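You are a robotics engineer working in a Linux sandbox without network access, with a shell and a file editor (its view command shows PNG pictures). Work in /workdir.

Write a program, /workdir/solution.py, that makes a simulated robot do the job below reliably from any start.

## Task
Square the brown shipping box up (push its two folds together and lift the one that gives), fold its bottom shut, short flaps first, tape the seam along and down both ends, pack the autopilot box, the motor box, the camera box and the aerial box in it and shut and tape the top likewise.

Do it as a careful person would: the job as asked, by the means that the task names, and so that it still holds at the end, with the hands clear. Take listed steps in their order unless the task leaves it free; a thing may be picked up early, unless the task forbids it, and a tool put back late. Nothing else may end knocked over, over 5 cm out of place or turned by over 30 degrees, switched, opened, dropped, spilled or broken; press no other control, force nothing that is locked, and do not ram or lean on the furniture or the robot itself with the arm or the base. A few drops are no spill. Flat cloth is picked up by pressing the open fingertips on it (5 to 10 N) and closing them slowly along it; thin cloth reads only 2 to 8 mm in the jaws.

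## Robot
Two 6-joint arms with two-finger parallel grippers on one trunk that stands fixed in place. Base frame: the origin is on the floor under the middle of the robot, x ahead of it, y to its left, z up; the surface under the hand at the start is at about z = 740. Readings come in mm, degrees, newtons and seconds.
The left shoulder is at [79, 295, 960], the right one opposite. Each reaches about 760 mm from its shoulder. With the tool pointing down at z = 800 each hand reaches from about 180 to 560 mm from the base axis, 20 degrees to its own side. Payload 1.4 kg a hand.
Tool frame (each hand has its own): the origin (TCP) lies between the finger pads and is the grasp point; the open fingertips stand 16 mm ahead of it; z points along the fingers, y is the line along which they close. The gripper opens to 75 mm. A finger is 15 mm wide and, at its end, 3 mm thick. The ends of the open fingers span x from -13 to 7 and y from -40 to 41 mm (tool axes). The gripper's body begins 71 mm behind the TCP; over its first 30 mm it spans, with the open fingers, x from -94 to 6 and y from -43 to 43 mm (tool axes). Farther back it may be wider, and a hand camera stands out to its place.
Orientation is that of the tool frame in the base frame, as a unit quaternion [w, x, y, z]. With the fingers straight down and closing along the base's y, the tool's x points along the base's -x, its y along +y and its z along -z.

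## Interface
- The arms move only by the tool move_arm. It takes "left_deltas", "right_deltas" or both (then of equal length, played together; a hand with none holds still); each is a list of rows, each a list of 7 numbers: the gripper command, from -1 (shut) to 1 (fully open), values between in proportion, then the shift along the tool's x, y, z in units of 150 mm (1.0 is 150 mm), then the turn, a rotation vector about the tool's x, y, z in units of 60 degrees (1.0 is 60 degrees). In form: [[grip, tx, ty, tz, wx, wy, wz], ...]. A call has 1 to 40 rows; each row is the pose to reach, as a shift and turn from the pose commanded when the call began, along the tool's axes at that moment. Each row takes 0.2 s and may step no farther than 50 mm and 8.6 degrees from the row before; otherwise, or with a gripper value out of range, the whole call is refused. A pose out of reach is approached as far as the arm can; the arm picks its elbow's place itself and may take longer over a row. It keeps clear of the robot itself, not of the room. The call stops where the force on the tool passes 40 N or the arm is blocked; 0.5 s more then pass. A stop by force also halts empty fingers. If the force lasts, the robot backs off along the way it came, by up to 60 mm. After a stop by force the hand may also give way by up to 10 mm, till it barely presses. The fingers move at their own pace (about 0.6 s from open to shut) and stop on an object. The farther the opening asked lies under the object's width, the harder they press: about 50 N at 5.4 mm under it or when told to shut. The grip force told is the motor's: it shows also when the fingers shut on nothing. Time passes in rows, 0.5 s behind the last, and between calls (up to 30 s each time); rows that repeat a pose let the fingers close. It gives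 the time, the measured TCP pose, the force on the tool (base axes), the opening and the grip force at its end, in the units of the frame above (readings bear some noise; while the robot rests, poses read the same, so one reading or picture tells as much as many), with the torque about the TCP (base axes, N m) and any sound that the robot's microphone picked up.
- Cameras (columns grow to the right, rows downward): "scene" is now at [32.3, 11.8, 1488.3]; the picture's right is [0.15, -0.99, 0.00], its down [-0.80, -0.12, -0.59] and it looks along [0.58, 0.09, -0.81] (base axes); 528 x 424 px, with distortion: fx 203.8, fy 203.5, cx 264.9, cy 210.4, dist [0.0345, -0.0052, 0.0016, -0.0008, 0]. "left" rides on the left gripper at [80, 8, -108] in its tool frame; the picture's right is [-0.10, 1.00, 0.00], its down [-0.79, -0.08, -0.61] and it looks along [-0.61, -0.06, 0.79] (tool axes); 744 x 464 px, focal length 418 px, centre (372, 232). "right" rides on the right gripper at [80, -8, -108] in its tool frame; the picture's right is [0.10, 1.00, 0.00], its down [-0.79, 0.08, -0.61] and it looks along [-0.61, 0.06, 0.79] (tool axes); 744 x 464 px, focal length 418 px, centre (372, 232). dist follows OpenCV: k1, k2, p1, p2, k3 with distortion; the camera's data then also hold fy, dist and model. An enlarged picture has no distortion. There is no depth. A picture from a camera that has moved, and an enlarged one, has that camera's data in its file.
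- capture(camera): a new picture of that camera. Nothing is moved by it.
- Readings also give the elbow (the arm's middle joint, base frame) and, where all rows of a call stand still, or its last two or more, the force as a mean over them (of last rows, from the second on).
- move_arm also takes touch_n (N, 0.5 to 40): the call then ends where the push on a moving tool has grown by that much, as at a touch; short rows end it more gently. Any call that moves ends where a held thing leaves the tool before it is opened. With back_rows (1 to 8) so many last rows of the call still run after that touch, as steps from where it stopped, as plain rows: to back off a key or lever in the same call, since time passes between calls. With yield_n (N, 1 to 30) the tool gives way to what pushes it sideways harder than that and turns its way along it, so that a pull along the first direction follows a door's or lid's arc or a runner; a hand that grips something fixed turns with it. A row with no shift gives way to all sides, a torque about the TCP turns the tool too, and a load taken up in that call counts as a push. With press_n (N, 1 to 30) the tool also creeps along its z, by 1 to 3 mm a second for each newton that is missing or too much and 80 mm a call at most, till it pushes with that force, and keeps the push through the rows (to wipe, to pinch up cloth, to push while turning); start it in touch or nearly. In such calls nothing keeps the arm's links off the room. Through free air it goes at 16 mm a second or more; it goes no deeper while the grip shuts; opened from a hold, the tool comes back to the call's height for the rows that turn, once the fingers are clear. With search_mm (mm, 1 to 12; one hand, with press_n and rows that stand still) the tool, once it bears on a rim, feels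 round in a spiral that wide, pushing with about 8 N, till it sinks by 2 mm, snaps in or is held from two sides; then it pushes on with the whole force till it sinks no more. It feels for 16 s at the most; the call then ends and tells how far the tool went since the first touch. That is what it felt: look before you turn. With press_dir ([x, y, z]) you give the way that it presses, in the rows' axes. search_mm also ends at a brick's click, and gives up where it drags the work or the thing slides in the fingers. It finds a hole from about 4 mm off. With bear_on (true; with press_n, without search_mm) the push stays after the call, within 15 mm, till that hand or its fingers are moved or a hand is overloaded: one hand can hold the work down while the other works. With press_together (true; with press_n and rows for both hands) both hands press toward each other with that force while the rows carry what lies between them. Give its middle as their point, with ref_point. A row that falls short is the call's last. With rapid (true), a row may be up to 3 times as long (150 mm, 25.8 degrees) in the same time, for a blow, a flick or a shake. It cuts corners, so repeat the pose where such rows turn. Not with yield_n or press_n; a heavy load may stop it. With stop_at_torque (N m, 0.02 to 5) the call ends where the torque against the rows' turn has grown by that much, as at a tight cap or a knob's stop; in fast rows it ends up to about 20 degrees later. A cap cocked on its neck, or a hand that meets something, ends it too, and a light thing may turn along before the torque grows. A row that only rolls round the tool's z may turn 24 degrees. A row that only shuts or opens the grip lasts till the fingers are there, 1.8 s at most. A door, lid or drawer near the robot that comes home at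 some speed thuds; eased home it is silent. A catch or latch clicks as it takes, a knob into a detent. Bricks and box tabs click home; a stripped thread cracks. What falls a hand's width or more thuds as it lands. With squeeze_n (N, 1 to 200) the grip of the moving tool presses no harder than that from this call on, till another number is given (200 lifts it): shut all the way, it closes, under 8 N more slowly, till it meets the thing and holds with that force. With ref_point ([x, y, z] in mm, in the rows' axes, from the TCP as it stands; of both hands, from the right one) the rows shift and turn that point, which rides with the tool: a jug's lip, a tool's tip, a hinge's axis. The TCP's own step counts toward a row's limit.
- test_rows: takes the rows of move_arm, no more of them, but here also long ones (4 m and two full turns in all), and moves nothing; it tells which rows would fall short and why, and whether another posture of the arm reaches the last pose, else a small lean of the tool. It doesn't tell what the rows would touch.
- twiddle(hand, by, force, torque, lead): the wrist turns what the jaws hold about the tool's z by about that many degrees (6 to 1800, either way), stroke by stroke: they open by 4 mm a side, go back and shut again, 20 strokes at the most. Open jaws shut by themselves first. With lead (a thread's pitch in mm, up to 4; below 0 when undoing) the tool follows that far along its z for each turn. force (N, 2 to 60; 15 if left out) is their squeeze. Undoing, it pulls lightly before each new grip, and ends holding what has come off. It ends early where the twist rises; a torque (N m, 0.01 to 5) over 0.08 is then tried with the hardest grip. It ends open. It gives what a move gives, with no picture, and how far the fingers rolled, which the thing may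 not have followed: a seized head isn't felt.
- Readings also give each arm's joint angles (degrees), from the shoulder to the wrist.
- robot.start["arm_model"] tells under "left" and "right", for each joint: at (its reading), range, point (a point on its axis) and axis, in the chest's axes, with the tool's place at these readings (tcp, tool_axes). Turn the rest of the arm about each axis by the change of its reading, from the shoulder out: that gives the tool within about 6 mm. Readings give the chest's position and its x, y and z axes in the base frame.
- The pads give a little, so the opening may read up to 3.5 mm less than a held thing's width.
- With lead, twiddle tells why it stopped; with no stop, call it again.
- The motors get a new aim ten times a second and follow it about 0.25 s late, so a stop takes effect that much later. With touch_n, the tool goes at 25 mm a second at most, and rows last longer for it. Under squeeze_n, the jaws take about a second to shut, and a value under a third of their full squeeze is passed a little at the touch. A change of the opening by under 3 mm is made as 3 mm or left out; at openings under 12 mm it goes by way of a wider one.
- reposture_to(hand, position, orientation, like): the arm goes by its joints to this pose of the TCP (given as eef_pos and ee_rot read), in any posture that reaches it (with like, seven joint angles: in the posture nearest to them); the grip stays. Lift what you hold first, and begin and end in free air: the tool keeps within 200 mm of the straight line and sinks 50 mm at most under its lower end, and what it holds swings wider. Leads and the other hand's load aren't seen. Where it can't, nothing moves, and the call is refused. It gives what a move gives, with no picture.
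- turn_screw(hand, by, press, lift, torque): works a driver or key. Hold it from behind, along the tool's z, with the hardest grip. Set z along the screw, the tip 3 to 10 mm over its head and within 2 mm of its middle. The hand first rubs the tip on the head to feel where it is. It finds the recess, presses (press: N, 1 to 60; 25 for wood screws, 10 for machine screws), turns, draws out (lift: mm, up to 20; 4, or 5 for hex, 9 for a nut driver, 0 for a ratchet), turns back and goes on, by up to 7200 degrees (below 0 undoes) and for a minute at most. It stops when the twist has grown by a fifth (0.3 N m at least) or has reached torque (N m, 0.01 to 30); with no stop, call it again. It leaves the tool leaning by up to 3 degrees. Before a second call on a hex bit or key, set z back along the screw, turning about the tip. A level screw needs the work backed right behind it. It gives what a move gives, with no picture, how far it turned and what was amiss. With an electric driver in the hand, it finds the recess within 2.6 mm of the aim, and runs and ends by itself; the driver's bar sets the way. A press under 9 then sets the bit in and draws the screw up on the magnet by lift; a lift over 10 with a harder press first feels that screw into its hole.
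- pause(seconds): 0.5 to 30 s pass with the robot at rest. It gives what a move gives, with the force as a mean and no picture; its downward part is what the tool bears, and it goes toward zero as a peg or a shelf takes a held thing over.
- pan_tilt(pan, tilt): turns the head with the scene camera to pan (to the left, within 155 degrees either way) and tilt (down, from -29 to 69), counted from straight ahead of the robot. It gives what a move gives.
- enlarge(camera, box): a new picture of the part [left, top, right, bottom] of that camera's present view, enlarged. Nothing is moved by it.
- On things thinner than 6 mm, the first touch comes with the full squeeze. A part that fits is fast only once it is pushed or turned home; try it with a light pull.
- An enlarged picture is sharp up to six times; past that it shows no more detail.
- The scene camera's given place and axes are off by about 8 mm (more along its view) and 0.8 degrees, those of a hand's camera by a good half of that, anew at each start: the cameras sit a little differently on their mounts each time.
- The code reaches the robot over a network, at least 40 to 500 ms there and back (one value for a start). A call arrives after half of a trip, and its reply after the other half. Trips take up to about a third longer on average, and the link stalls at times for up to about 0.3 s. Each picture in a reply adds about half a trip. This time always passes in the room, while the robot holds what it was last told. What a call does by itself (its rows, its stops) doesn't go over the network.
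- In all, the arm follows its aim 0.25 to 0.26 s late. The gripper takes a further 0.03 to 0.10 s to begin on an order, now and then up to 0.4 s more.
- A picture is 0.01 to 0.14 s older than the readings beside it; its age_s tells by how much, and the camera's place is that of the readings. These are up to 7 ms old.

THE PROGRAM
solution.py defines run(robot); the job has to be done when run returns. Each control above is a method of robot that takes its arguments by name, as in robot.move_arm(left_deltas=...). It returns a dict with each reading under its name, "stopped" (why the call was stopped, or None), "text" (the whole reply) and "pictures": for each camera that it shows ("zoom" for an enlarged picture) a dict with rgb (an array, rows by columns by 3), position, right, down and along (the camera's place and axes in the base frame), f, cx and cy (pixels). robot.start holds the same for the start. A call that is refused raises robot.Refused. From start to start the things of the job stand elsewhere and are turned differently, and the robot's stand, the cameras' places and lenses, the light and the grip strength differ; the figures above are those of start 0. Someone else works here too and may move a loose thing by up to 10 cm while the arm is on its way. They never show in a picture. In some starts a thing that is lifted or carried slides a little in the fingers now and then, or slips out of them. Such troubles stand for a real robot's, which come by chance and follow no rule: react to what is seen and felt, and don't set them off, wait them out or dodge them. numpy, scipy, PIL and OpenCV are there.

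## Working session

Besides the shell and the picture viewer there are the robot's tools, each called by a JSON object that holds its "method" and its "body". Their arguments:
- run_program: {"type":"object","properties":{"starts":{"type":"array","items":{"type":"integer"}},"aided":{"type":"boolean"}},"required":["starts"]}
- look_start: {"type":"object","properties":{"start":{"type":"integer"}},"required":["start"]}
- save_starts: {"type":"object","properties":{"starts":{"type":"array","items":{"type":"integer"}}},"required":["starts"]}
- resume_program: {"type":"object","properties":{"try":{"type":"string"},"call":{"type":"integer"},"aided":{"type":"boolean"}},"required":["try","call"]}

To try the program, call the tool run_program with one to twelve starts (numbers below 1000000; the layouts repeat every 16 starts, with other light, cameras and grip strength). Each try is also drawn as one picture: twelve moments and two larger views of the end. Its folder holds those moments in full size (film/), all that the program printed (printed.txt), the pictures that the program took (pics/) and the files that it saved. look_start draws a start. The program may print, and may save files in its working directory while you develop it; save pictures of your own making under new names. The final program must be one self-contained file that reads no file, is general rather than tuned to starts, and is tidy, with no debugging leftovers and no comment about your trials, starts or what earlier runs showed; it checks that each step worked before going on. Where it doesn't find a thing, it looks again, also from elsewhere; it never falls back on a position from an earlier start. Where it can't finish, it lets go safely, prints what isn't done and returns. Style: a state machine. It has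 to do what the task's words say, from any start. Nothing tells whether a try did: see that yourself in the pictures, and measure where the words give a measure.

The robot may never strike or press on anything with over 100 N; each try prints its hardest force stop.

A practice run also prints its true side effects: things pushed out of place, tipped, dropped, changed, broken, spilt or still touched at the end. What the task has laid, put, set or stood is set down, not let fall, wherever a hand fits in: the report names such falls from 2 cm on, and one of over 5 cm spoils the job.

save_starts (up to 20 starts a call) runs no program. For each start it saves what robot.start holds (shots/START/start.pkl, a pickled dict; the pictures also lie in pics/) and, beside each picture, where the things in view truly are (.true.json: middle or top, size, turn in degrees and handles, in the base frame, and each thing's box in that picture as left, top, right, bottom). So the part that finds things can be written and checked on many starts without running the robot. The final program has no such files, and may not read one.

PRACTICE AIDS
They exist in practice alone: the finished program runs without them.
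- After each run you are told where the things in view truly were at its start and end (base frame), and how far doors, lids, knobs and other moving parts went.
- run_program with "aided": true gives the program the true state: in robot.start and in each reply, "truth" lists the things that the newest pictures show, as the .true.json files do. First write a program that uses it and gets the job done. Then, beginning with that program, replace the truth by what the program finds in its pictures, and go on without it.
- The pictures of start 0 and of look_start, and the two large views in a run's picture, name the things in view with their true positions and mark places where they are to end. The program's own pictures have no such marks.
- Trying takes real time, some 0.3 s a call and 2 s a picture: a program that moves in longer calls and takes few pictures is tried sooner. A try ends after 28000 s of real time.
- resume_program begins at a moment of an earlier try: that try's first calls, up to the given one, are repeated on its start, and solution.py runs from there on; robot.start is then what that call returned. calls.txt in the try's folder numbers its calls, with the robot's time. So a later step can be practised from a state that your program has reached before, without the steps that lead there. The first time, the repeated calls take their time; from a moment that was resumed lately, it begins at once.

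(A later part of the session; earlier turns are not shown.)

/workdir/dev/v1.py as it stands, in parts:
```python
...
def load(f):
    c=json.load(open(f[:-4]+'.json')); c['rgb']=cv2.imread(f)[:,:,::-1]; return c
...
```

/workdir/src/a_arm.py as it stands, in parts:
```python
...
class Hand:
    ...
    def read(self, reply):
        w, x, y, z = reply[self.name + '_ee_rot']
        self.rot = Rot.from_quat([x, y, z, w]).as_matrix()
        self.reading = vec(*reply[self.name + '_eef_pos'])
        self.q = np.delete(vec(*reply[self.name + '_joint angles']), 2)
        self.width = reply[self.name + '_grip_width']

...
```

```bash
cd /workdir/dev; cat rig.py; echo -----; cat fake.py; echo ----; cat v1.py; echo; cat lay.py; python3 lay.py | head -120
```

```text
FRICTION = np.array([0.23, 0.55, 0.38, 0.28, 0.32, 0.28])
NO_PUSH = np.zeros(6)


class Trouble(Exception):
    pass


class Aim:
    """A pose of a hand, its opening, and the push that it gives there at a point of the tool."""

    def __init__(self, p=None, R=None, grip=None, push=(0, 0, 0), at=TIP):
        self.p, self.R, self.grip = p, R, grip
        self.push, self.at = np.array(push, float), np.array(at, float)

    def after(self, last):
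        p, R, grip = (b if a is None else a for a, b in zip((self.p, self.R, self.grip), (last.p, last.R, last.grip)))
        return Aim(np.array(p, float), R, grip, self.push, self.at)

    def wrench(self):
        return np.r_[self.push, np.cross(self.R @ self.at / 1000, self.push)]


def tip_aim(tip, R, grip=-1, push=(0, 0, 0), at=TIP):
    return Aim(np.asarray(tip, float) - R @ at, R, grip, push, at)


class Hand:
    def __init__(self, name):
        self.name, self.side = name, SIDE[name]
        self.weight, self.weight_at = 0.0, np.zeros(3)
        self.lead, self.bias = np.zeros(6), np.zeros(6)

    def read(self, reply):
        n = self.name
        self.q = np.delete(np.array(reply[n + '_joint angles'], float), 2)
        self.pos = np.array(reply[n + '_eef_pos'], float)
        self.rot = quat_to_mat(reply[n + '_ee_rot'])
        self.force = np.array(reply[n + '_contact_force'], float)
        self.width = float(reply[n + '_grip_width'])
        self.tip = self.pos + self.rot @ TIP

    def rest_at(self, p, R, grip):
        self.sent = (np.array(p, float), R)
        self.aim = Aim(self.sent[0], R, grip)
        self.lead, self.bias = np.zeros(6), np.zeros(6)

    def error(self):
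        return self.pos + self.rot @ self.aim.at - self.aim.p - self.aim.R @ self.aim.at

    def command(self, q, R, wrench):
        """The pose to ask for so that the soft joints come to rest at q while giving this wrench."""
        carried = np.r_[UP, np.cross(R @ self.weight_at / 1000, UP)] * self.weight
        give = np.degrees(jacobian(self.name, q).T @ (wrench + carried) / STIFFNESS)
        return q + give + self.lead + self.bias


def near_stand(hand, q):
    """Whether the camera or the wrist would come too near the plate that carries the arms."""
    p, R, joints = fk(hand, q)
    parts = [(p + R @ [80, 8 * SIDE[hand], -108], 32), (joints[2], 42), (joints[3], 42)]
    return any(np.hypot(max(c[0] - 165, 0), max(c[2] - 835, 0)) < r for c, r in parts)


def way(hand, start, end, swing):
    """The pose at each fraction of a leg: on a straight line, or with the joints turning evenly."""
    if swing:
        q0, q1 = ik(hand, start.p, start.R)[0], ik(hand, end.p, end.R)[0]
        return lambda s: fk(hand, q0 + (q1 - q0) * s)[:2]
    w = Rot.from_matrix(start.R.T @ end.R).as_rotvec()
    a, b = start.p + start.R @ end.at, end.p + end.R @ end.at

    def pose(s):
        R = start.R @ Rot.from_rotvec(w * s).as_matrix()
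        return a + (b - a) * s - R @ end.at, R
    return pose


def rows_needed(poses, step):
    """How many rows a list of evenly spaced poses takes."""
    pace = max(max(np.linalg.norm(b[0] - a[0]) / step, np.degrees(Rot.from_matrix(a[1].T @ b[1]).magnitude()) / 7.0)
               for a, b in zip(poses, poses[1:]))
    return int(np.ceil((len(poses) - 1) * pace))


class Rig:
    def __init__(self, robot):
        self.robot = robot
        self.L, self.R = self.hands = Hand('left'), Hand('right')
        self.note(robot.start)
        for h in self.hands:
            h.rest_at(h.pos, h.rot, h.width / 37.5 - 1 if h.width < 70 else 1.0)

    def note(self, reply):
        self.reply = reply
        for h in self.hands:
            h.read(reply)
        return reply

    def go(self, *legs, step=38.0, **options):
        """Plays legs, each of which maps hands to aims and may give 'rows' (its least length), 'step' and 'swing'."""
        used = [h for h in self.hands if any(h in leg for leg in legs)]
        now = {h: h.aim for h in used}
        plan = {h: [] for h in used}
        for leg in legs:
            to = {h: leg[h].after(now[h]) if h in leg else now[h] for h in used}
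            ways = {h: way(h.name, now[h], to[h], leg.get('swing')) for h in used}
            n = max([leg.get('rows', 1)] + [int(np.linalg.norm(to[h].push - now[h].push) / 4 + 0.99) for h in used] +
                    [rows_needed([w(s) for s in np.linspace(0, 1, 9)], leg.get('step', step)) for w in ways.values()])
            for h in used:
                for s in np.arange(1, n + 1) / n:
                    p, R = ways[h](s)
                    q, margin = ik(h.name, p, R)
                    if margin < 0 or near_stand(h.name, q):
                        raise Trouble('the %s hand cannot reach %s %s' % (h.name, np.round(p), np.round(q)))
                    plan[h].append((q, R, now[h].wrench() * (1 - s) + to[h].wrench() * s, to[h].grip, bool(leg.get('swing')) and h in leg))
            now = to
        rows = {h: self.commands(h, plan[h]) for h in used}
        for h in used:
            h.aim = now[h]
        return self.send(rows, options)

    @staticmethod
    def commands(h, plan):
        rows, last = [], ik(h.name, h.aim.p, h.aim.R)[0]
        for q, R, wrench, grip, fade in plan:
            h.lead, last = np.clip(h.lead + q - last, -FRICTION, FRICTION), q
            h.bias = h.bias * (0.6 if fade else 1.0)
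            asked = np.clip(h.command(q, R, wrench), LIMITS[:, 0] + 0.3, LIMITS[:, 1] - 0.3)
            asked[2] = max(asked[2], 20.0)
            rows.append(fk(h.name, asked)[:2] + (grip,))
        return rows

    def send(self, rows, options):
        """Sends rows, parting those that step too far. After a stop the hands aim where they are."""
        last = {h: h.sent for h in rows}
        fine = {h: [] for h in rows}
        for i in range(len(next(iter(rows.values())))):
            n = max(1, max(rows_needed([last[h], rows[h][i]], 44.0) for h in rows))
            for h in rows:
                part = way(h.name, Aim(*last[h]), Aim(*rows[h][i][:2], at=np.zeros(3)), False)
                fine[h] += [part(k / n) + rows[h][i][2:] for k in range(1, n + 1)]
                last[h] = rows[h][i][:2]
        for i in range(0, len(next(iter(fine.values()))), 40):
            args = {}
            for h in rows:
                p0, R0 = h.sent
                args[h.name + '_deltas'] = [[float(g), *(R0.T @ (p - p0) / 150).tolist(), *(np.degrees(Rot.from_matrix(R0.T @ R).as_rotvec()) / 60).tolist()]
                                            for p, R, g in fine[h][i:i + 40]]
            stopped = self.note(self.robot.move_arm(**args, **options))['stopped']
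            for h in rows:
                h.sent = fine[h][i:i + 40][-1][:2]
                if stopped:
                    h.rest_at(h.pos, h.rot, fine[h][i][2])
            if stopped:
                return stopped
        return None

    def correct(self, *hands, gain=0.8, most=6.0):
        """Adds what each hand still lacks of its aim to its command, up to a push of about `most` newtons."""
        for h in hands:
            bias = h.bias + gain * (ik(h.name, h.aim.p, h.aim.R)[0] - ik(h.name, h.pos, h.rot)[0])
            cap = most * np.array([0.3, 0.3, 0.3, 1.2, 1.0, 0.6])
            h.bias = bias / max(1.0, np.max(np.abs(bias) / cap))

    def settle(self, *hands, within=1.5, tries=3, most=6.0):
        for _ in range(tries):
            off = [h for h in hands if np.linalg.norm(h.error()) > within]
            if off:
                self.correct(*off, most=most)
                self.go({**{h: h.aim for h in off}, 'rows': 2})
-----
"""dry run: a robot that goes exactly where it is told (reach check only)"""
import sys, pickle, os, numpy as np
sys.path.insert(0,'/workdir'); os.chdir('/tmp')
import solution as S
from scipy.spatial.transform import Rotation as Rot
class Fake:
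    class Refused(Exception): pass
    def __init__(s,n=3):
        s.start=pickle.load(open(f'/workdir/shots/{n}/start.pkl','rb')); s.r=dict(s.start); s.r['stopped']=None; s.r['text']=''
        import json
        s.r['truth']=s.start['truth']=json.load(open(f'/workdir/shots/{n}/pics/000_scene.true.json'))['things']
        if os.environ.get('IN'): [t.update(top=eval(os.environ['IN'])[:3],yaw=eval(os.environ['IN'])[3]) for t in s.r['truth'] if 'inside' in t['name']]
    def put(s,h,p,R):
        s.r[h+'_eef_pos']=list(p); s.r[h+'_ee_rot']=S.mat_to_quat(R); s.r[h+'_joint angles']=list(np.insert(S.ik(h,p,R)[0],2,0))
    def move_arm(s,**k):
        for h in ('left','right'):
            if h+'_deltas' in k:
                d=k[h+'_deltas'][-1]; R=S.quat_to_mat(s.r[h+'_ee_rot']); p=np.array(s.r[h+'_eef_pos'])
                s.put(h,p+R@np.array(d[1:4])*150,R@Rot.from_rotvec(np.radians(np.array(d[4:])*60)).as_matrix())
        return dict(s.r)
    def reposture_to(s,hand,position,orientation,**k):
        q,m=S.ik(hand,np.array(position),S.quat_to_mat(orientation))
        if m<0: raise RuntimeError('JUMP %s %s'%(hand,q))
        s.put(hand,position,S.quat_to_mat(orientation)); return dict(s.r)
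    def __getattr__(s,n): return lambda **k: dict(s.r)
if __name__=='__main__':
    f=Fake(int(sys.argv[1]) if len(sys.argv)>1 else 3)
    if S.RESUME:
        for h,(p,R,g) in zip(('left','right'),S.RESUME['hands']): f.put(h,np.array(p),np.array(R))
        f.start=dict(f.r)
    try: S.run(f); print('dry ok')
    except (RuntimeError, S.Trouble) as e:
        import traceback; print([(x.lineno,x.line[:60]) for x in traceback.extract_tb(e.__traceback__)][1:-1], e)
----
import sys,json,time,glob
exec(open('src/a_arm.py').read()+open('src/b_eye.py').read())
np.set_printoptions(precision=1,suppress=True,linewidth=200)
sys.path.insert(0,'dev'); import base
q=np.array([10,20,100,-10,70,30.])
for s,n in ((1,'left'),(-1,'right')):
    p,R,pts,ax=forward(s,q); p2,R2,_=base.fk(n,q); J=base.jacobian(n,q)
    print(abs(p-p2).max(),abs(R-R2).max(),inverse(s,p,R),abs(J[3:].T-ax).max(),abs(J[:3].T-np.cross(ax,(p-pts)/1000)).max())
def load(f):
    c=json.load(open(f[:-4]+'.json')); c['rgb']=cv2.imread(f)[:,:,::-1]; return c
tb=table_tint(load('shots/3/pics/000_scene.png')['rgb']); print(tb)
ims=[]
def test(f,shape,guess,steps):
    c=load(f); v=View(c,tb); votes=v.card_votes(); t=time.time()
    x,s=v.fit(votes,shape,guess,steps); print(f,x,round(v.agreement(votes,shape(*x)),2),round(time.time()-t,2))
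    im=np.ascontiguousarray(c['rgb'][:,:,::-1]); m=v.cover(shape(*x)); cv2.drawContours(im,cv2.findContours(m,0,1)[0],-1,(255,0,0),1)
    ims.append(np.vstack([cv2.resize(im,(400,320)),cv2.resize(cv2.cvtColor(np.uint8(votes*127+127),cv2.COLOR_GRAY2BGR),(400,320))]))
P=lambda r,i: sorted(glob.glob(f'runs/{r}_start3/pics/*zoom.png'))[i]
test(P('029',0),lambda x,y,a:tube(Place(x,y,a),2),(440,-100,-80),(16,16,6))
test(P('029',-1),lambda x,y,a,s:tube(Place(x,y,a),s),(440,-100,-80,60),(16,16,6,8))
test(P('035',-1),lambda x,y,a:carton(Place(x,y,a),177,0,0),(400,-30,-90),(16,16,6))
test(P('051',-1),lambda x,y,a:carton(Place(x,y,a),177,90,90),(430,-30,-40),(16,16,6))
cv2.imwrite('mont.png',np.hstack(ims))

import json,glob
for n in range(16):
    T={}
    for f in glob.glob(f'shots/{n}/pics/*.true.json'): T.update({t['name']:t for t in json.load(open(f))['things']})
    c=json.load(open(f'shots/{n}/pics/000_scene.json'))
    print(n,' '.join('%s(%d,%d,%d)'%(k.split()[0][:3],*T[k]['centre'][:2],T[k]['yaw']) for k in ['brown shipping box','autopilot box','motor box','camera box','aerial box','red tape gun','leaflet'] if k in T), 'f%d'%c['f'], [round(v) for v in c['position']])
print(c, T['leaflet'])Traceback (most recent call last):
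  File "/workdir/dev/lay.py", line 5, in <module>
    c=json.load(open(f'shots/{n}/pics/000_scene.json'))
                ~~~~^^^^^^^^^^^^^^^^^^^^^^^^^^^^^^^^^^
FileNotFoundError: [Errno 2] No such file or directory: 'shots/0/pics/000_scene.json'
```

```bash
cd /workdir; python3 dev/lay.py; ls runs | tail -8; ls runs/051_start3 runs/051_start3/pics | head -30; python3 - <<'E'
import json
print(json.dumps(json.load(open('shots/3/pics/000_scene.true.json')))[:4500])
E
```

```text
0 bro(480,-45,-90) aut(521,154,-159) mot(712,251,121) cam(673,111,44) aer(602,276,-121) f203 [32, 12, 1488]
1 aut(307,15,-75) mot(243,-93,-96) cam(407,35,126) aer(556,53,-120) red(420,-653,-20) f272 [18, -30, 1479]
2 bro(433,-257,-90) aut(479,141,-3) mot(324,155,19) cam(385,-77,33) aer(539,46,-146) f266 [21, -14, 1478]
3 bro(433,-64,-90) aut(334,151,113) mot(576,230,79) cam(478,144,5) aer(615,132,-86) f196 [24, -4, 1479]
4 bro(406,-73,-60) aut(319,166,80) mot(428,309,86) cam(341,288,-178) aer(480,168,-115) f259 [22, 10, 1477]
5 bro(365,-161,-78) aut(351,182,-93) mot(647,125,15) cam(528,95,-65) aer(477,302,-38) f262 [35, -10, 1491]
6 bro(279,-163,-76) aut(461,-108,83) mot(404,94,108) cam(302,110,57) aer(573,82,-11) red(417,-525,-4) lea(699,-212,-78) f204 [16, -22, 1475]
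7 bro(517,-102,-82) aut(574,237,15) mot(379,159,-34) cam(491,109,153) aer(611,132,28) f225 [27, 10, 1482]
8 bro(432,-5,-74) aut(319,204,-103) mot(700,182,86) cam(434,303,-150) aer(536,270,127) f236 [28, 9, 1484]
9 bro(439,-217,-60) aut(618,56,27) mot(471,-26,-90) cam(331,7,-120) aer(367,169,8) red(575,-629,-2) lea(759,-245,-84) f218 [25, -29, 1485]
10 aut(303,138,-158) mot(379,233,-9) cam(422,124,-176) aer(539,126,7) red(414,-470,-10) f198 [25, 8, 1480]
11 bro(420,-237,-101) aut(427,19,-172) mot(641,4,-121) cam(499,112,165) aer(611,157,-99) f251 [37, -18, 1496]
12 bro(460,26,-81) aut(297,362,94) mot(429,304,-36) cam(603,285,-61) aer(256,121,-14) f198 [21, 24, 1480]
13 bro(546,-91,-114) aut(555,270,-180) mot(742,173,-57) cam(522,129,-35) aer(414,181,-175) f248 [29, -4, 1484]
14 bro(536,-253,-109) aut(379,40,-156) mot(500,53,118) cam(338,-90,-161) aer(565,204,-149) f247 [25, -3, 1479]
15 bro(523,-105,-96) aut(482,142,-44) mot(442,344,-57) cam(638,44,52) aer(656,183,163) f271 [31, 14, 1488]
046_start3
047_start3
048_start3
049_start3
050_start0
050_start3
051_start3
052_start3
runs/051_start3:
calls.txt
film
film.png
log.txt
pics
printed.txt
solution.py
state.txt

runs/051_start3/pics:
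172_zoom.json
172_zoom.png
212_zoom.json
212_zoom.png
220_zoom.json
220_zoom.png
228_zoom.json
228_zoom.png
230_zoom.json
230_zoom.png
233_zoom.json
233_zoom.png
{"time_s": 0.0, "things": [{"name": "brown shipping box", "centre": [433.0, -64.0, 742.0], "size": [220.0, 101.0, 4.0], "yaw": -90.0, "tilt": 0, "foot_top_z": [740.0, 743.0]}, {"name": "autopilot box", "centre": [334.0, 151.0, 755.0], "size": [95.0, 54.0, 30.0], "yaw": 113.0, "tilt": 0, "foot_top_z": [740.0, 770.0], "box": [208, 220, 236, 244]}, {"name": "brown shipping box inside", "top": [389.0, -64.0, 818.0], "size": [208.0, 138.0], "yaw": -90.0}, {"name": "motor box", "centre": [576.0, 230.0, 760.0], "size": [55.0, 50.0, 40.0], "yaw": 79.0, "tilt": 0, "foot_top_z": [740.0, 780.0], "box": [199, 175, 216, 191]}, {"name": "camera box", "centre": [478.0, 144.0, 757.0], "size": [65.0, 45.0, 35.0], "yaw": 5.0, "tilt": 0, "foot_top_z": [740.0, 775.0], "box": [220, 191, 232, 210]}, {"name": "aerial box", "centre": [615.0, 132.0, 755.0], "size": [85.0, 36.0, 30.0], "yaw": -86.0, "tilt": 0, "foot_top_z": [740.0, 770.0], "box": [220, 170, 240, 182]}, {"name": "brown shipping box front bottom flap", "centre": [344.0, -64.0, 742.0], "handles": [[315.0, -29.0, 742.0]], "moves": "turns", "axis": [0.0, 1.0, 0.0], "pivot": [383.0, -64.0, 742.0], "now": 0.0, "shut_open": [90.0, 0.0], "box": [250, 220, 303, 239]}, {"name": "brown shipping box left bottom flap", "centre": [348.0, -29.0, 748.0], "handles": [[319.0, -53.0, 749.0]], "moves": "turns", "axis": [0.0, -1.0, 0.03], "pivot": [386.0, -29.0, 748.0], "now": 0.0, "shut_open": [90.0, 0.0], "box": [250, 218, 285, 237]}, {"name": "brown shipping box back bottom flap", "centre": [344.0, -214.0, 751.0], "handles": [[315.0, -250.0, 751.0]], "moves": "turns", "axis": [0.0, -1.0, 0.0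], "pivot": [383.0, -214.0, 751.0], "now": 0.0, "shut_open": [90.0, 0.0], "box": [285, 217, 341, 236]}, {"name": "brown shipping box left wall", "centre": [433.0, -29.0, 748.0], "moves": "turns", "axis": [-1.0, 0.0, 0.0], "pivot": [433.0, -104.0, 749.0], "now": 2.0, "shut_open": [90.0, 0.0], "box": [248, 199, 285, 220]}, {"name": "brown shipping box back wall", "centre": [433.0, -214.0, 751.0], "moves": "turns", "axis": [-1.0, 0.0, 0.0], "pivot": [433.0, -324.0, 749.0], "now": 178.0, "shut_open": [90.0, 0.0], "box": [283, 196, 338, 219]}, {"name": "brown shipping box left top flap", "centre": [518.0, -29.0, 748.0], "handles": [[548.0, -29.0, 748.0]], "moves": "turns", "axis": [0.0, 1.0, -0.03], "pivot": [480.0, -29.0, 748.0], "now": 0.0, "shut_open": [90.0, 0.0], "box": [249, 185, 282, 201]}, {"name": "brown shipping box front top flap", "centre": [522.0, -64.0, 742.0], "handles": [[552.0, -64.0, 742.0]], "moves": "turns", "axis": [0.0, -1.0, 0.0], "pivot": [484.0, -64.0, 742.0], "now": 0.0, "shut_open": [90.0, 0.0]}, {"name": "brown shipping box back top flap", "centre": [522.0, -214.0, 751.0], "handles": [[552.0, -214.0, 751.0]], "moves": "turns", "axis": [0.0, 1.0, 0.0], "pivot": [484.0, -214.0, 751.0], "now": 0.0, "shut_open": [90.0, 0.0], "box": [316, 182, 331, 196]}]}Traceback (most recent call last):
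  File "/workdir/dev/lay.py", line 7, in <module>
    print(c, T['leaflet'])
             ~^^^^^^^^^^^
KeyError: 'leaflet'
```

View /workdir/start0/pics/000_scene.png

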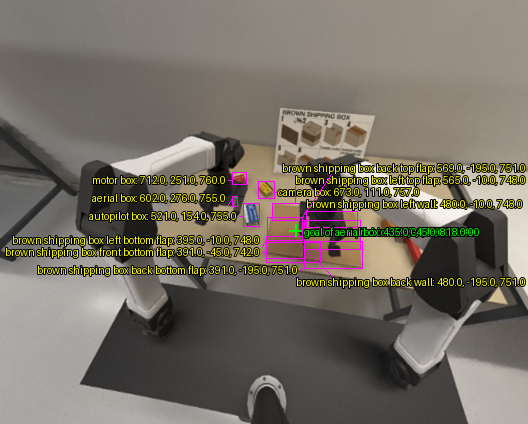

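```bash
cd /workdir/dev; ls -lt *.py | head -12; cat k5.py; echo ----; cat k4.py; echo ---; cat e6.py; echo; cat ../runs/029_start3/log.txt | head -40; cat ../runs/035_start3/log.txt
```

```text
-rw-r--r-- 1 agent agent 1541 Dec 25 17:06 v1.py
-rw-r--r-- 1 agent agent 1574 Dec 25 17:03 col.py
-rw-r--r-- 1 agent agent  977 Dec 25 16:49 e22.py
-rw-r--r-- 1 agent agent  501 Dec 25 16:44 lay.py
-rw-r--r-- 1 agent agent 2271 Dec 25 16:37 e21.py
-rw-r--r-- 1 agent agent  479 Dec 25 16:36 fit2.py
-rw-r--r-- 1 agent agent 1568 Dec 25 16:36 fit1.py
-rw-r--r-- 1 agent agent 2674 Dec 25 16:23 e20.py
-rw-r--r-- 1 agent agent 1910 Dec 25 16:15 e18.py
-rw-r--r-- 1 agent agent 1695 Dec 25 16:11 e17.py
-rw-r--r-- 1 agent agent 1336 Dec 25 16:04 e16.py
-rw-r--r-- 1 agent agent 4395 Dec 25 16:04 dbg.py
import sys; sys.path.insert(0,'/workdir/dev')
from base import *
exec(open('/workdir/dev/rig.py').read())
np.set_printoptions(precision=0,suppress=True,linewidth=170)
ROLLER=np.array([142,-51,0.])
def grasp(gx,t,flip):
    return np.array([gx,-17,0.]), frame([np.sin(np.radians(t)),0,-np.cos(np.radians(t))],[-flip,0,0])
def pose(P,psi,al,g):
    G=rz(psi)@ry(al)@rx(90); return P+G@(g[0]-ROLLER), G@g[1]
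def path(c,psi,top):
    u=rz(psi)@[1,0,0]; c=np.array([c[0],c[1],top])
    return [(c+u*124-UP*55,85),(c+u*124,85),(c+u*110+UP*12,70),(c+UP*12,40),(c-u*110+UP*12,30),(c-u*124,20),(c-u*124-UP*55,20),(c-u*124-UP*55,60)]
if __name__=='__main__':
  for flip in (1,-1):
    for t in (0,25,45):
      for psi in (15,0,-30,-60,-90,-120):
        g=grasp(-45,t*1,flip); best=[]
        for top in (920,848):
          b=(-999,)
          for x in range(340,521,20):
            for y in range(-250,101,25):
                m=999
                for P,al in path((x,y),psi,top):
                    q,mm=ik('right',*pose(P,psi,al,g)); m=min(m,mm-(50 if mm>0 and near_stand('right',q) else 0))
                    if m<b[0]: break
                if m>b[0]: b=(round(m),x,y)
          best.append(b)
        print(flip,t,psi,best)
----
import sys; sys.path.insert(0,'dev')
from base import *
exec(open("dev/rig.py").read())
np.set_printoptions(precision=0, suppress=True, linewidth=200)
def pinch(hand,c,rot,th0,gx=-97,gz=8):
    s=SIDE[hand]; G=ry(rot)
    R=G@ry(th0-90)@frame([0,0,-1],[-1,0,0]); p=c+G@[gx,s*110,gz]
    return ik(hand,p,R)[1]-50*near_stand(hand,p,R)
for rot,z in ((0,817),(0,860),(30,900),(60,900),(90,867),(90,890)):
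  print('rot',rot,'z',z)
  for x in (380,420,460,500,540):
    print('  x',x,*[' y%d L%s R%s'%(y,*[np.array([pinch(h,np.array([x,y,z]),rot,t) for t in (0,10,20,30,40)]).astype(int) for h in ('left','right')]) for y in (0,-50,-110)])
---

def run(robot):
    robot, rig = begin(robot); L, R = rig.hands
    def pic(tag):
        show(rig,tag); T=truth(robot.enlarge(camera='scene', box=[160, 110, 360, 270])); return T
    B = rz(-89); c=np.array([455,-103,740.])
    def clamp(h,c,th,gap,f=0,lean=35,g=1):
        n=B@[SIDE[h.name],0,0]; d=B@rz(90)@ry(th)@[1,0,0]
        Rr=frame(n*np.cos(np.radians(lean))+d*np.sin(np.radians(lean)),d)
        return loaded(h.name,c-n*(112+gap)-Rr@TIP,Rr,(n*f+UP*(f>0)*.6,TIP))+(g,)
    def both(dx,dy,z,th,f=8,gap=0): return {h:clamp(h,c+B@[-dy,dx,z],th,gap,f,30 if h is L else np.interp(dy,[0,60],[38,30]),-1) for h in (L,R)}
    rig.go({**both(-20,0,75,28,0,20),'rows':5},{**both(-20,0,75,28,0),'step':15},{**both(-20,0,75,28),'rows':3}); pic('clamp')
    rig.go({**both(-20,15,130,28),'step':20}); pic('lift')
    rig.go(both(-25,45,175,50)); pic('mid')
    rig.go(both(-35,70,190,75)); pic('mid')
    rig.go(both(-50,80,188,98),both(-60,80,170,116)); pic('turned')
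    rig.go({**both(-60,80,143,116),'step':8}); pic('down')
    rig.go({**both(-60,80,143,116,0),'rows':3},{**both(-60,80,143,116,0,25),'step':15}); pic('free')
    robot.dump()

   B[433.0, -64.0, 742.0] y-90.0 t0; back wall=178.0 left wall=2.0 
dragged t=6.5 | L [458 -42 801] e[ -3  3 -12] dq[-0 1 0 0 -0 -0] F[ 0 0 -2] w0 | R [ 459 -312 810] e[-2 2 -6] dq[-0 1 -0 0 -1 0] F[-0 0 -0] w0
   B[452.0, -121.0, 742.0] y-90.0 t0; back wall=178.0 left wall=2.0 
open t=15.5 | L [444  8 756] e[18 45 17] dq[-5 -3 -0 8 4 -2] F[-2 19 14] w0 | R [ 447 -356 770] e[ 21 -115 -15] dq[-7 -0 -1 -5 23 -6] F[ 1 -23  1] w0
   B[453.0, -103.0, 742.0] y-90.0 t0; back wall=172.5 left wall=7.5 
90 t=20.1 | L [446 13 756] e[2 1 9] dq[-0 -1 -0 1 -1 -0] F[-4 3 4] w0 | R [ 447 -226 894] e[ -1 -11  5] dq[-1 -1 0 1 2 -1] F[-4 -3 1] w0
   B[453.0, -105.0, 743.0] y-90.0 t1; back wall=90.6 left wall=89.4 right wall=89.4 
rest t=24.9 | L [446 28 866] e[-2 1 -8] dq[ 0 1 -0 0 0 -0] F[ 0 -1 -2] w0 | R [ 449 -357 818] e[1 1 5] dq[-0 -1 -0 1 -0 0] F[0 1 1] w0
   B[454.0, -104.0, 742.0] y-90.0 t0; back wall=146.8 left wall=33.2 
pin t=32.2 | L [325 -82 760] e[ 20 -26 46] dq[ 0 -5 -2 -1 4 -1] F[-3 3 14] w0 | R [ 448 -358 817] e[0 1 5] dq[-0 -1 -0 1 -0 0] F[-0 1 0] w0
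   B[454.0, -104.0, 742.0] y-90.0 t0; back wall=147.0 left wall=33.0 
over t=36.7 | L [326 -82 760] e[ 20 -26 47] dq[ 1 -4 -2 -1 5 -1] F[-3 2 14] w0 | R [ 444 -199 885] e[ -4 -11  1] dq[-1 -0 0 1 2 -1] F[-3 -2 -0] w0
   B[454.0, -104.0, 742.0] y-90.0 t0; back wall=79.6 left wall=100.4 right wall=100.4 
rest t=41.1 | L [326 -82 760] e[ 21 -26 47] dq[ 1 -4 -2 -2 5 -1] F[-4 3 13] w0 | R [ 450 -356 805] e[2 2 4] dq[ 0 -1 -0 0 -0 0] F[1 1 0] w0
   B[454.0, -104.0, 742.0] y-90.0 t0; back wall=137.8 left wall=42.2 
over t=51.2 | L [326 -82 760] e[ 21 -26 46] dq[ 1 -4 -2 -2 5 -1] F[-2 4 14] w0 | R [ 445 -200 884] e[ -3 -11 -0] dq[-1 -0 0 1 2 -1] F[-1 -2 -1] w0
   B[455.0, -103.0, 742.0] y-89.0 t0; back wall=79.6 left wall=100.4 right wall=100.4 
rest t=55.5 | L [326 -82 760] e[ 21 -26 46] dq[ 1 -4 -2 -2 5 -1] F[-2 3 14] w0 | R [ 450 -356 807] e[1 3 6] dq[ 0 -1 -0 1 -0 1] F[ 0 -0 1] w0
   B[455.0, -103.0, 742.0] y-89.0 t0; back wall=130.2 left wall=49.8 
over t=60.6 | L [326 -82 760] e[ 21 -26 46] dq[ 1 -4 -2 -2 5 -1] F[-3 2 14] w0 | R [ 447 -156 872] e[-2 -9 3] dq[-1 -1 0 1 1 -1] F[-3 -2 -0] w0
   B[455.0, -103.0, 742.0] y-89.0 t0; back wall=59.0 left wall=121.0 right wall=121.0 
rest t=65.8 | L [326 -82 760] e[ 21 -27 46] dq[ 1 -4 -2 -2 5 -1] F[-4 3 13] w0 | R [ 451 -356 806] e[3 2 5] dq[ 0 -1 -1 0 -0 0] F[1 0 1] w0
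   B[455.0, -103.0, 742.0] y-89.0 t0; back wall=117.1 left wall=62.9 
over t=71.5 | L [326 -82 760] e[ 21 -26 47] dq[ 1 -4 -2 -2 5 -1] F[-4 2 13] w0 | R [ 445 -130 852] e[ -3 -16 14] dq[-1 -2 0 3 1 -1] F[-4 -5 4] w0
   B[455.0, -103.0, 742.0] y-89.0 t0; back wall=45.0 left wall=135.0 right wall=135.0 
rest t=77.4 | L [326 -82 760] e[ 21 -26 47] dq[ 1 -4 -2 -2 5 -1] F[-3 2 14] w0 | R [ 449 -356 805] e[1 2 4] dq[ 0 -0 -1 1 -0 0] F[-1 0 1] w0
   B[455.0, -103.0, 742.0] y-89.0 t0; back wall=98.0 left wall=82.0 right wall=82.0 
over t=83.8 | L [327 -82 760] e[ 22 -26 46] dq[ 1 -4 -2 -2 5 -1] F[-2 2 13] w0 | R [ 445 -127 853] e[ -2 -33 54] dq[-3 -6 -2 9 2 -2] F[ -5 -13 22] w0
   B[455.0, -103.0, 742.0] y-89.0 t0; back wall=45.0 left wall=135.0 right wall=135.0 
rest t=90.6 | L [327 -82 760] e[ 22 -26 47] dq[ 1 -4 -2 -2 5 -1] F[-3 2 14] w0 | R [ 451 -356 806] e[3 2 5] dq[ 0 -1 -1 0 -0 0] F[2 1 1] w0
   B[455.0, -103.0, 742.0] y-89.0 t0; back wall=90.6 left wall=89.4 right wall=89.4 
near t=104.4 | L [321 18 819] e[-1 2 -1] dq[-0 0 1 -1 -0 -0] F[0 2 2] w56 | R [ 324 -220 821] e[2 2 1] dq[ 1 -0 -1 1 0 -0] F[ 1 -2 3] w56
   B[455.0, -103.0, 742.0] y-89.0 t0; back wall=91.0 left wall=89.0 right wall=89.0 
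in t=106.7 | L [353  8 821] e[0 0 2] dq[-0 -1 0 -0 -1 -0] F[-0 2 2] w56 | R [ 352 -214 818] e[-1 0 -1] dq[ 0 -0 0 -0 -0 -0] F[-1 -0 -1] w56
   B[472.0, -99.0, 742.0] y-93.0 t0; back wall=97.6 left wall=82.4 right wall=82.4 
shut t=109.0 | L [353 10 821] e[-0 2 2] dq[-0 -0 0 -0 -0 -3] F[1 0 2] w3 | R [ 352 -216 818] e[-1 -2 -1] dq[-0 0 0 -0 -0 -2] F[-0 -1 2] w3
   B[473.0, -99.0, 742.0] y-93.0 t0; back wall=92.2 left wall=87.8 left_b=1.3 right wall=87.8 right_b=-2.5 
45 t=111.3 | L [354 64 963] e[5 3 2] dq[ 1 -1 0 -1 3 -2] F[-3 2 -2] w3 | R [ 353 -166 964] e[ 4 -6 3] dq[ 0 -1 1 -1 2 -2] F[-3 -2 1] w3
   B[387.0, -46.0, 819.0] y-93.0 t42; back wall=89.8 left wall=90.2 left_b=3.3 right wall=90.2 right_b=-1.5 
regrasp t=115.4 | L [349 63 958] e[-0 2 -2] dq[-0 0 -0 1 -0 -2] F[ 1 -2 1] w3 | R [ 354 -166 964] e[ 4 -5 4] dq[ 0 -1 1 -1 2 -1] F[-2 -0 -1] w3
   B[389.0, -45.0, 819.0] y-94.0 t42; back wall=90.4 left wall=89.7 left_b=3.4 right wall=89.7 right_b=-1.6 
regrasp t=119.7 | L [350 61 959] e[ 1 0 -1] dq[-0 0 -0 0 0 -0] F[ 0 -2 -0] w2 | R [ 349 -160 961] e[-0 1 1] dq[ 0 0 -0 1 0 0] F[2 0 0] w0
   B[396.0, -51.0, 821.0] y-91.0 t42; back wall=88.6 front_t=4.7 left wall=91.4 left_b=1.2 right wall=91.4 right_b=1.2 
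90 t=122.0 | L [ 419  80 1001] e[17 -1 17] dq[-0 -2 0 -4 2 0] F[-2 3 2] w2 | R [ 400 -141 985] e[-2 -0 1] dq[ 0 -1 1 -0 0 0] F[-4 -1 -2] w0
   B[383.0, -36.0, 863.0] y-85.0 t80; back wall=91.6 front_t=7.1 left wall=88.4 left_b=-1.7 right wall=88.4 right_b=1.2 
down t=123.7 | L [414 79 998] e[12 -2 32] dq[-0 -3 -2 -1 2 0] F[-1 2 9] w2 | R [ 402 -141 970] e[0 0 4] dq[ 0 -1 0 0 0 0] F[-0 -0 2] w0
   B[377.0, -37.0, 860.0] y-85.0 t81; back wall=92.0 front_t=13.2 left wall=88.1 left_b=-2.3 right wall=88.0 right_b=1.2 
free t=126.2 | L [ 388  84 1020] e[ 0 3 -2] dq[-0 -0 1 -1 0 -0] F[-3 2 -2] w30 | R [ 387 -143 1016] e[-0 -2 -7] dq[-0 0 1 -1 -0 -0] F[-3 -2 -3] w30
   B[367.0, -46.0, 866.0] y-83.0 t90; back wall=93.4 front_t=1.2 left wall=86.6 left_b=-1.5 right wall=86.6 right_b=-1.4 
```

```bash
cd /workdir; cat runs/044_start3/log.txt | cut -c1-260; head -5 runs/051_start3/calls.txt; tail -3 runs/051_start3/calls.txt | cut -c1-300
```

```text
in t=183 | L [352 -75 965] e[1 -1 1] b[1 0 0 0 1 0] F[0 0 0] w44
   B[416.0, -115.0, 866.0] y-31.0 t90; back wall=92.6 back_b=-0.8 back_t=0.6 front_t=0.6 left wall=87.4 left_b=101.4 right wall=87.4 right_b=98.1 
50 t=187 | L [368 -44 946] e[-2 -2 -1] b[1 0 0 0 1 0] F[-1 -1 6] w3
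   B[416.0, -112.0, 866.0] y-31.0 t90; back wall=92.6 back_b=-0.8 back_t=1.0 front_b=49.6 front_t=0.7 left wall=87.4 left_b=101.3 right wall=87.4 right_b=98.1 
75 t=193 | L [372 -35 923] e[-3 -2 -1] b[1 0 0 0 1 0] F[0 -2 5] w3
   B[416.0, -111.0, 866.0] y-31.0 t90; back wall=92.4 back_b=-0.8 back_t=0.8 front_b=80.3 front_t=0.6 left wall=87.6 left_b=101.3 right wall=87.6 right_b=98.1 
off t=197 | L [330 -2 968] e[-1 -1 1] b[1 0 0 0 1 0] F[2 -3 0] w19
   B[416.0, -111.0, 866.0] y-31.0 t90; back wall=92.6 back_b=-0.8 back_t=0.8 front_b=45.1 front_t=0.6 left wall=87.4 left_b=101.3 right wall=87.4 right_b=98.1 
in t=203 | L [425 57 966] e[1 0 -1] b[0 -1 0 0 0 0] F[0 0 -1] w45
   B[416.0, -111.0, 866.0] y-31.0 t90; back wall=92.6 back_b=-0.8 back_t=0.8 front_b=45.1 front_t=0.6 left wall=87.4 left_b=101.3 right wall=87.4 right_b=98.1 
50 t=207 | L [402 24 951] e[-2 0 2] b[0 -1 0 0 0 0] F[-2 2 6] w3
   B[413.0, -116.0, 867.0] y-30.0 t90; back wall=92.0 back_b=47.5 back_t=0.7 front_b=45.0 front_t=0.6 left wall=88.0 left_b=101.3 right wall=88.0 right_b=98.1 
75 t=214 | L [397 13 928] e[-2 -1 2] b[0 -1 0 0 0 0] F[-1 2 6] w3
   B[413.0, -117.0, 867.0] y-31.0 t90; back wall=91.5 back_b=79.0 back_t=1.2 front_b=45.0 left wall=88.5 left_b=101.3 right wall=88.5 right_b=98.1 
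off t=217 | L [352 50 965] e[0 0 5] b[0 -1 0 0 0 0] F[2 -3 -2] w19
   B[411.0, -115.0, 866.0] y-31.0 t90; back wall=91.7 back_b=44.3 back_t=1.2 front_b=45.0 left wall=88.3 left_b=101.2 right wall=88.3 right_b=98.0 
over t=224 | L [405 -19 967] e[0 -1 1] b[0 0 0 0 0 -1] F[-2 1 0] w75
   B[411.0, -115.0, 866.0] y-31.0 t90; back wall=91.7 back_b=44.3 back_t=1.2 front_b=45.0 left wall=88.3 left_b=101.2 right wall=88.3 right_b=98.0 
half t=226 | L [398 -13 931] e[-7 5 -10] b[0 0 0 0 0 -1] F[-3 2 12] w75
   B[411.0, -115.0, 866.0] y-31.0 t90; back wall=92.3 back_b=75.2 back_t=0.8 front_b=78.3 front_t=0.9 left wall=87.7 left_b=101.2 right wall=87.7 right_b=98.0 
down t=228 | L [394 -10 912] e[-11 8 -7] b[0 0 0 0 0 -1] F[-3 1 27] w56
   B[411.0, -115.0, 866.0] y-31.0 t90; back wall=92.3 back_b=90.5 back_t=0.8 front_b=90.6 front_t=1.2 left wall=87.7 left_b=101.3 right wall=87.7 right_b=98.0 
down t=232 | L [395 -10 912] e[-10 8 -7] b[0 0 0 0 0 -1] F[-3 2 26] w46
   B[410.0, -116.0, 866.0] y-30.0 t90; back wall=92.4 back_b=90.5 front_b=90.6 front_t=1.7 left wall=87.6 left_b=101.4 right wall=87.6 right_b=98.0 
1 1.3 s pan_tilt
2 6.5 s move_arm
3 6.7 s enlarge
4 9.6 s move_arm
5 12.1 s move_arm
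185 356.7 s move_arm
186 359.9 s move_arm
187 360.1 s enlarge
```

```bash
cd /workdir; python3 - <<'E'
import json,glob,sys
exec(open('src/a_arm.py').read()+open('src/b_eye.py').read())
# rectified top views of all layouts from the start pictures
ims=[]
for n in range(16):
    f=f'shots/{n}/pics/000_scene.png'; c=json.load(open(f[:-4]+'.json')); im=cv2.imread(f)
    X,Y=np.meshgrid(np.arange(950,100,-5.),np.arange(700,-900,-5.),indexing='ij')
    P=np.dstack([X,Y,X*0+740]).reshape(-1,3); A=np.array([c['right'],c['down'],c['along']])
    K=np.array([[c['f'],0,c['cx']],[0,c.get('fy',c['f']),c['cy']],[0,0,1]])
    uv=cv2.projectPoints((P-c['position'])@A.T,np.zeros(3),np.zeros(3),K,np.array(c['dist'],float))[0].reshape(X.shape+(2,)).astype(np.float32)
    t=cv2.remap(im,uv[...,0],uv[...,1],1)
    px=lambda x,y:(int((700-y)/5),int((950-x)/5))
    cv2.rectangle(t,px(577,62),px(323,-312),(255,0,0),1); cv2.line(t,px(900,165),px(120,165),(0,160,0),1); cv2.putText(t,str(n),(3,14),0,.5,(0,0,255),1)
    for y in (300,400,500): cv2.line(t,px(950,y),px(920,y),(0,0,255),1)
    ims.append(t)
cv2.imwrite('mont.png',np.vstack([np.hstack(ims[i:i+4]) for i in range(0,16,4)]))
for n in (6,9):
  for f in glob.glob(f'shots/{n}/pics/*.true.json'):
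    print([t for t in json.load(open(f))['things'] if 'leaf' in t['name']])
E
```

```text
[{'name': 'leaflet', 'centre': [699.0, -212.0, 873.0], 'size': [420.0, 193.0, 265.0], 'yaw': -78.0, 'tilt': 0, 'foot_top_z': [740.0, 1005.0], 'box': [187, 58, 298, 176]}]
[{'name': 'leaflet', 'centre': [699.0, -212.0, 873.0], 'size': [420.0, 193.0, 265.0], 'yaw': -78.0, 'tilt': 0, 'foot_top_z': [740.0, 1005.0], 'box': [241, 291, 648, 464]}]
[{'name': 'leaflet', 'centre': [699.0, -212.0, 873.0], 'size': [420.0, 193.0, 265.0], 'yaw': -78.0, 'tilt': 0, 'foot_top_z': [740.0, 1005.0], 'box': [16, 297, 352, 464]}]
[{'name': 'leaflet', 'centre': [759.0, -245.0, 873.0], 'size': [420.0, 193.0, 265.0], 'yaw': -84.0, 'tilt': 0, 'foot_top_z': [740.0, 1005.0], 'box': [186, 87, 296, 191]}]
[{'name': 'leaflet', 'centre': [759.0, -245.0, 873.0], 'size': [420.0, 193.0, 265.0], 'yaw': -84.0, 'tilt': 0, 'foot_top_z': [740.0, 1005.0], 'box': [244, 318, 473, 461]}]
[{'name': 'leaflet', 'centre': [759.0, -245.0, 873.0], 'size': [420.0, 193.0, 265.0], 'yaw': -84.0, 'tilt': 0, 'foot_top_z': [740.0, 1005.0], 'box': [0, 384, 55, 464]}]
```

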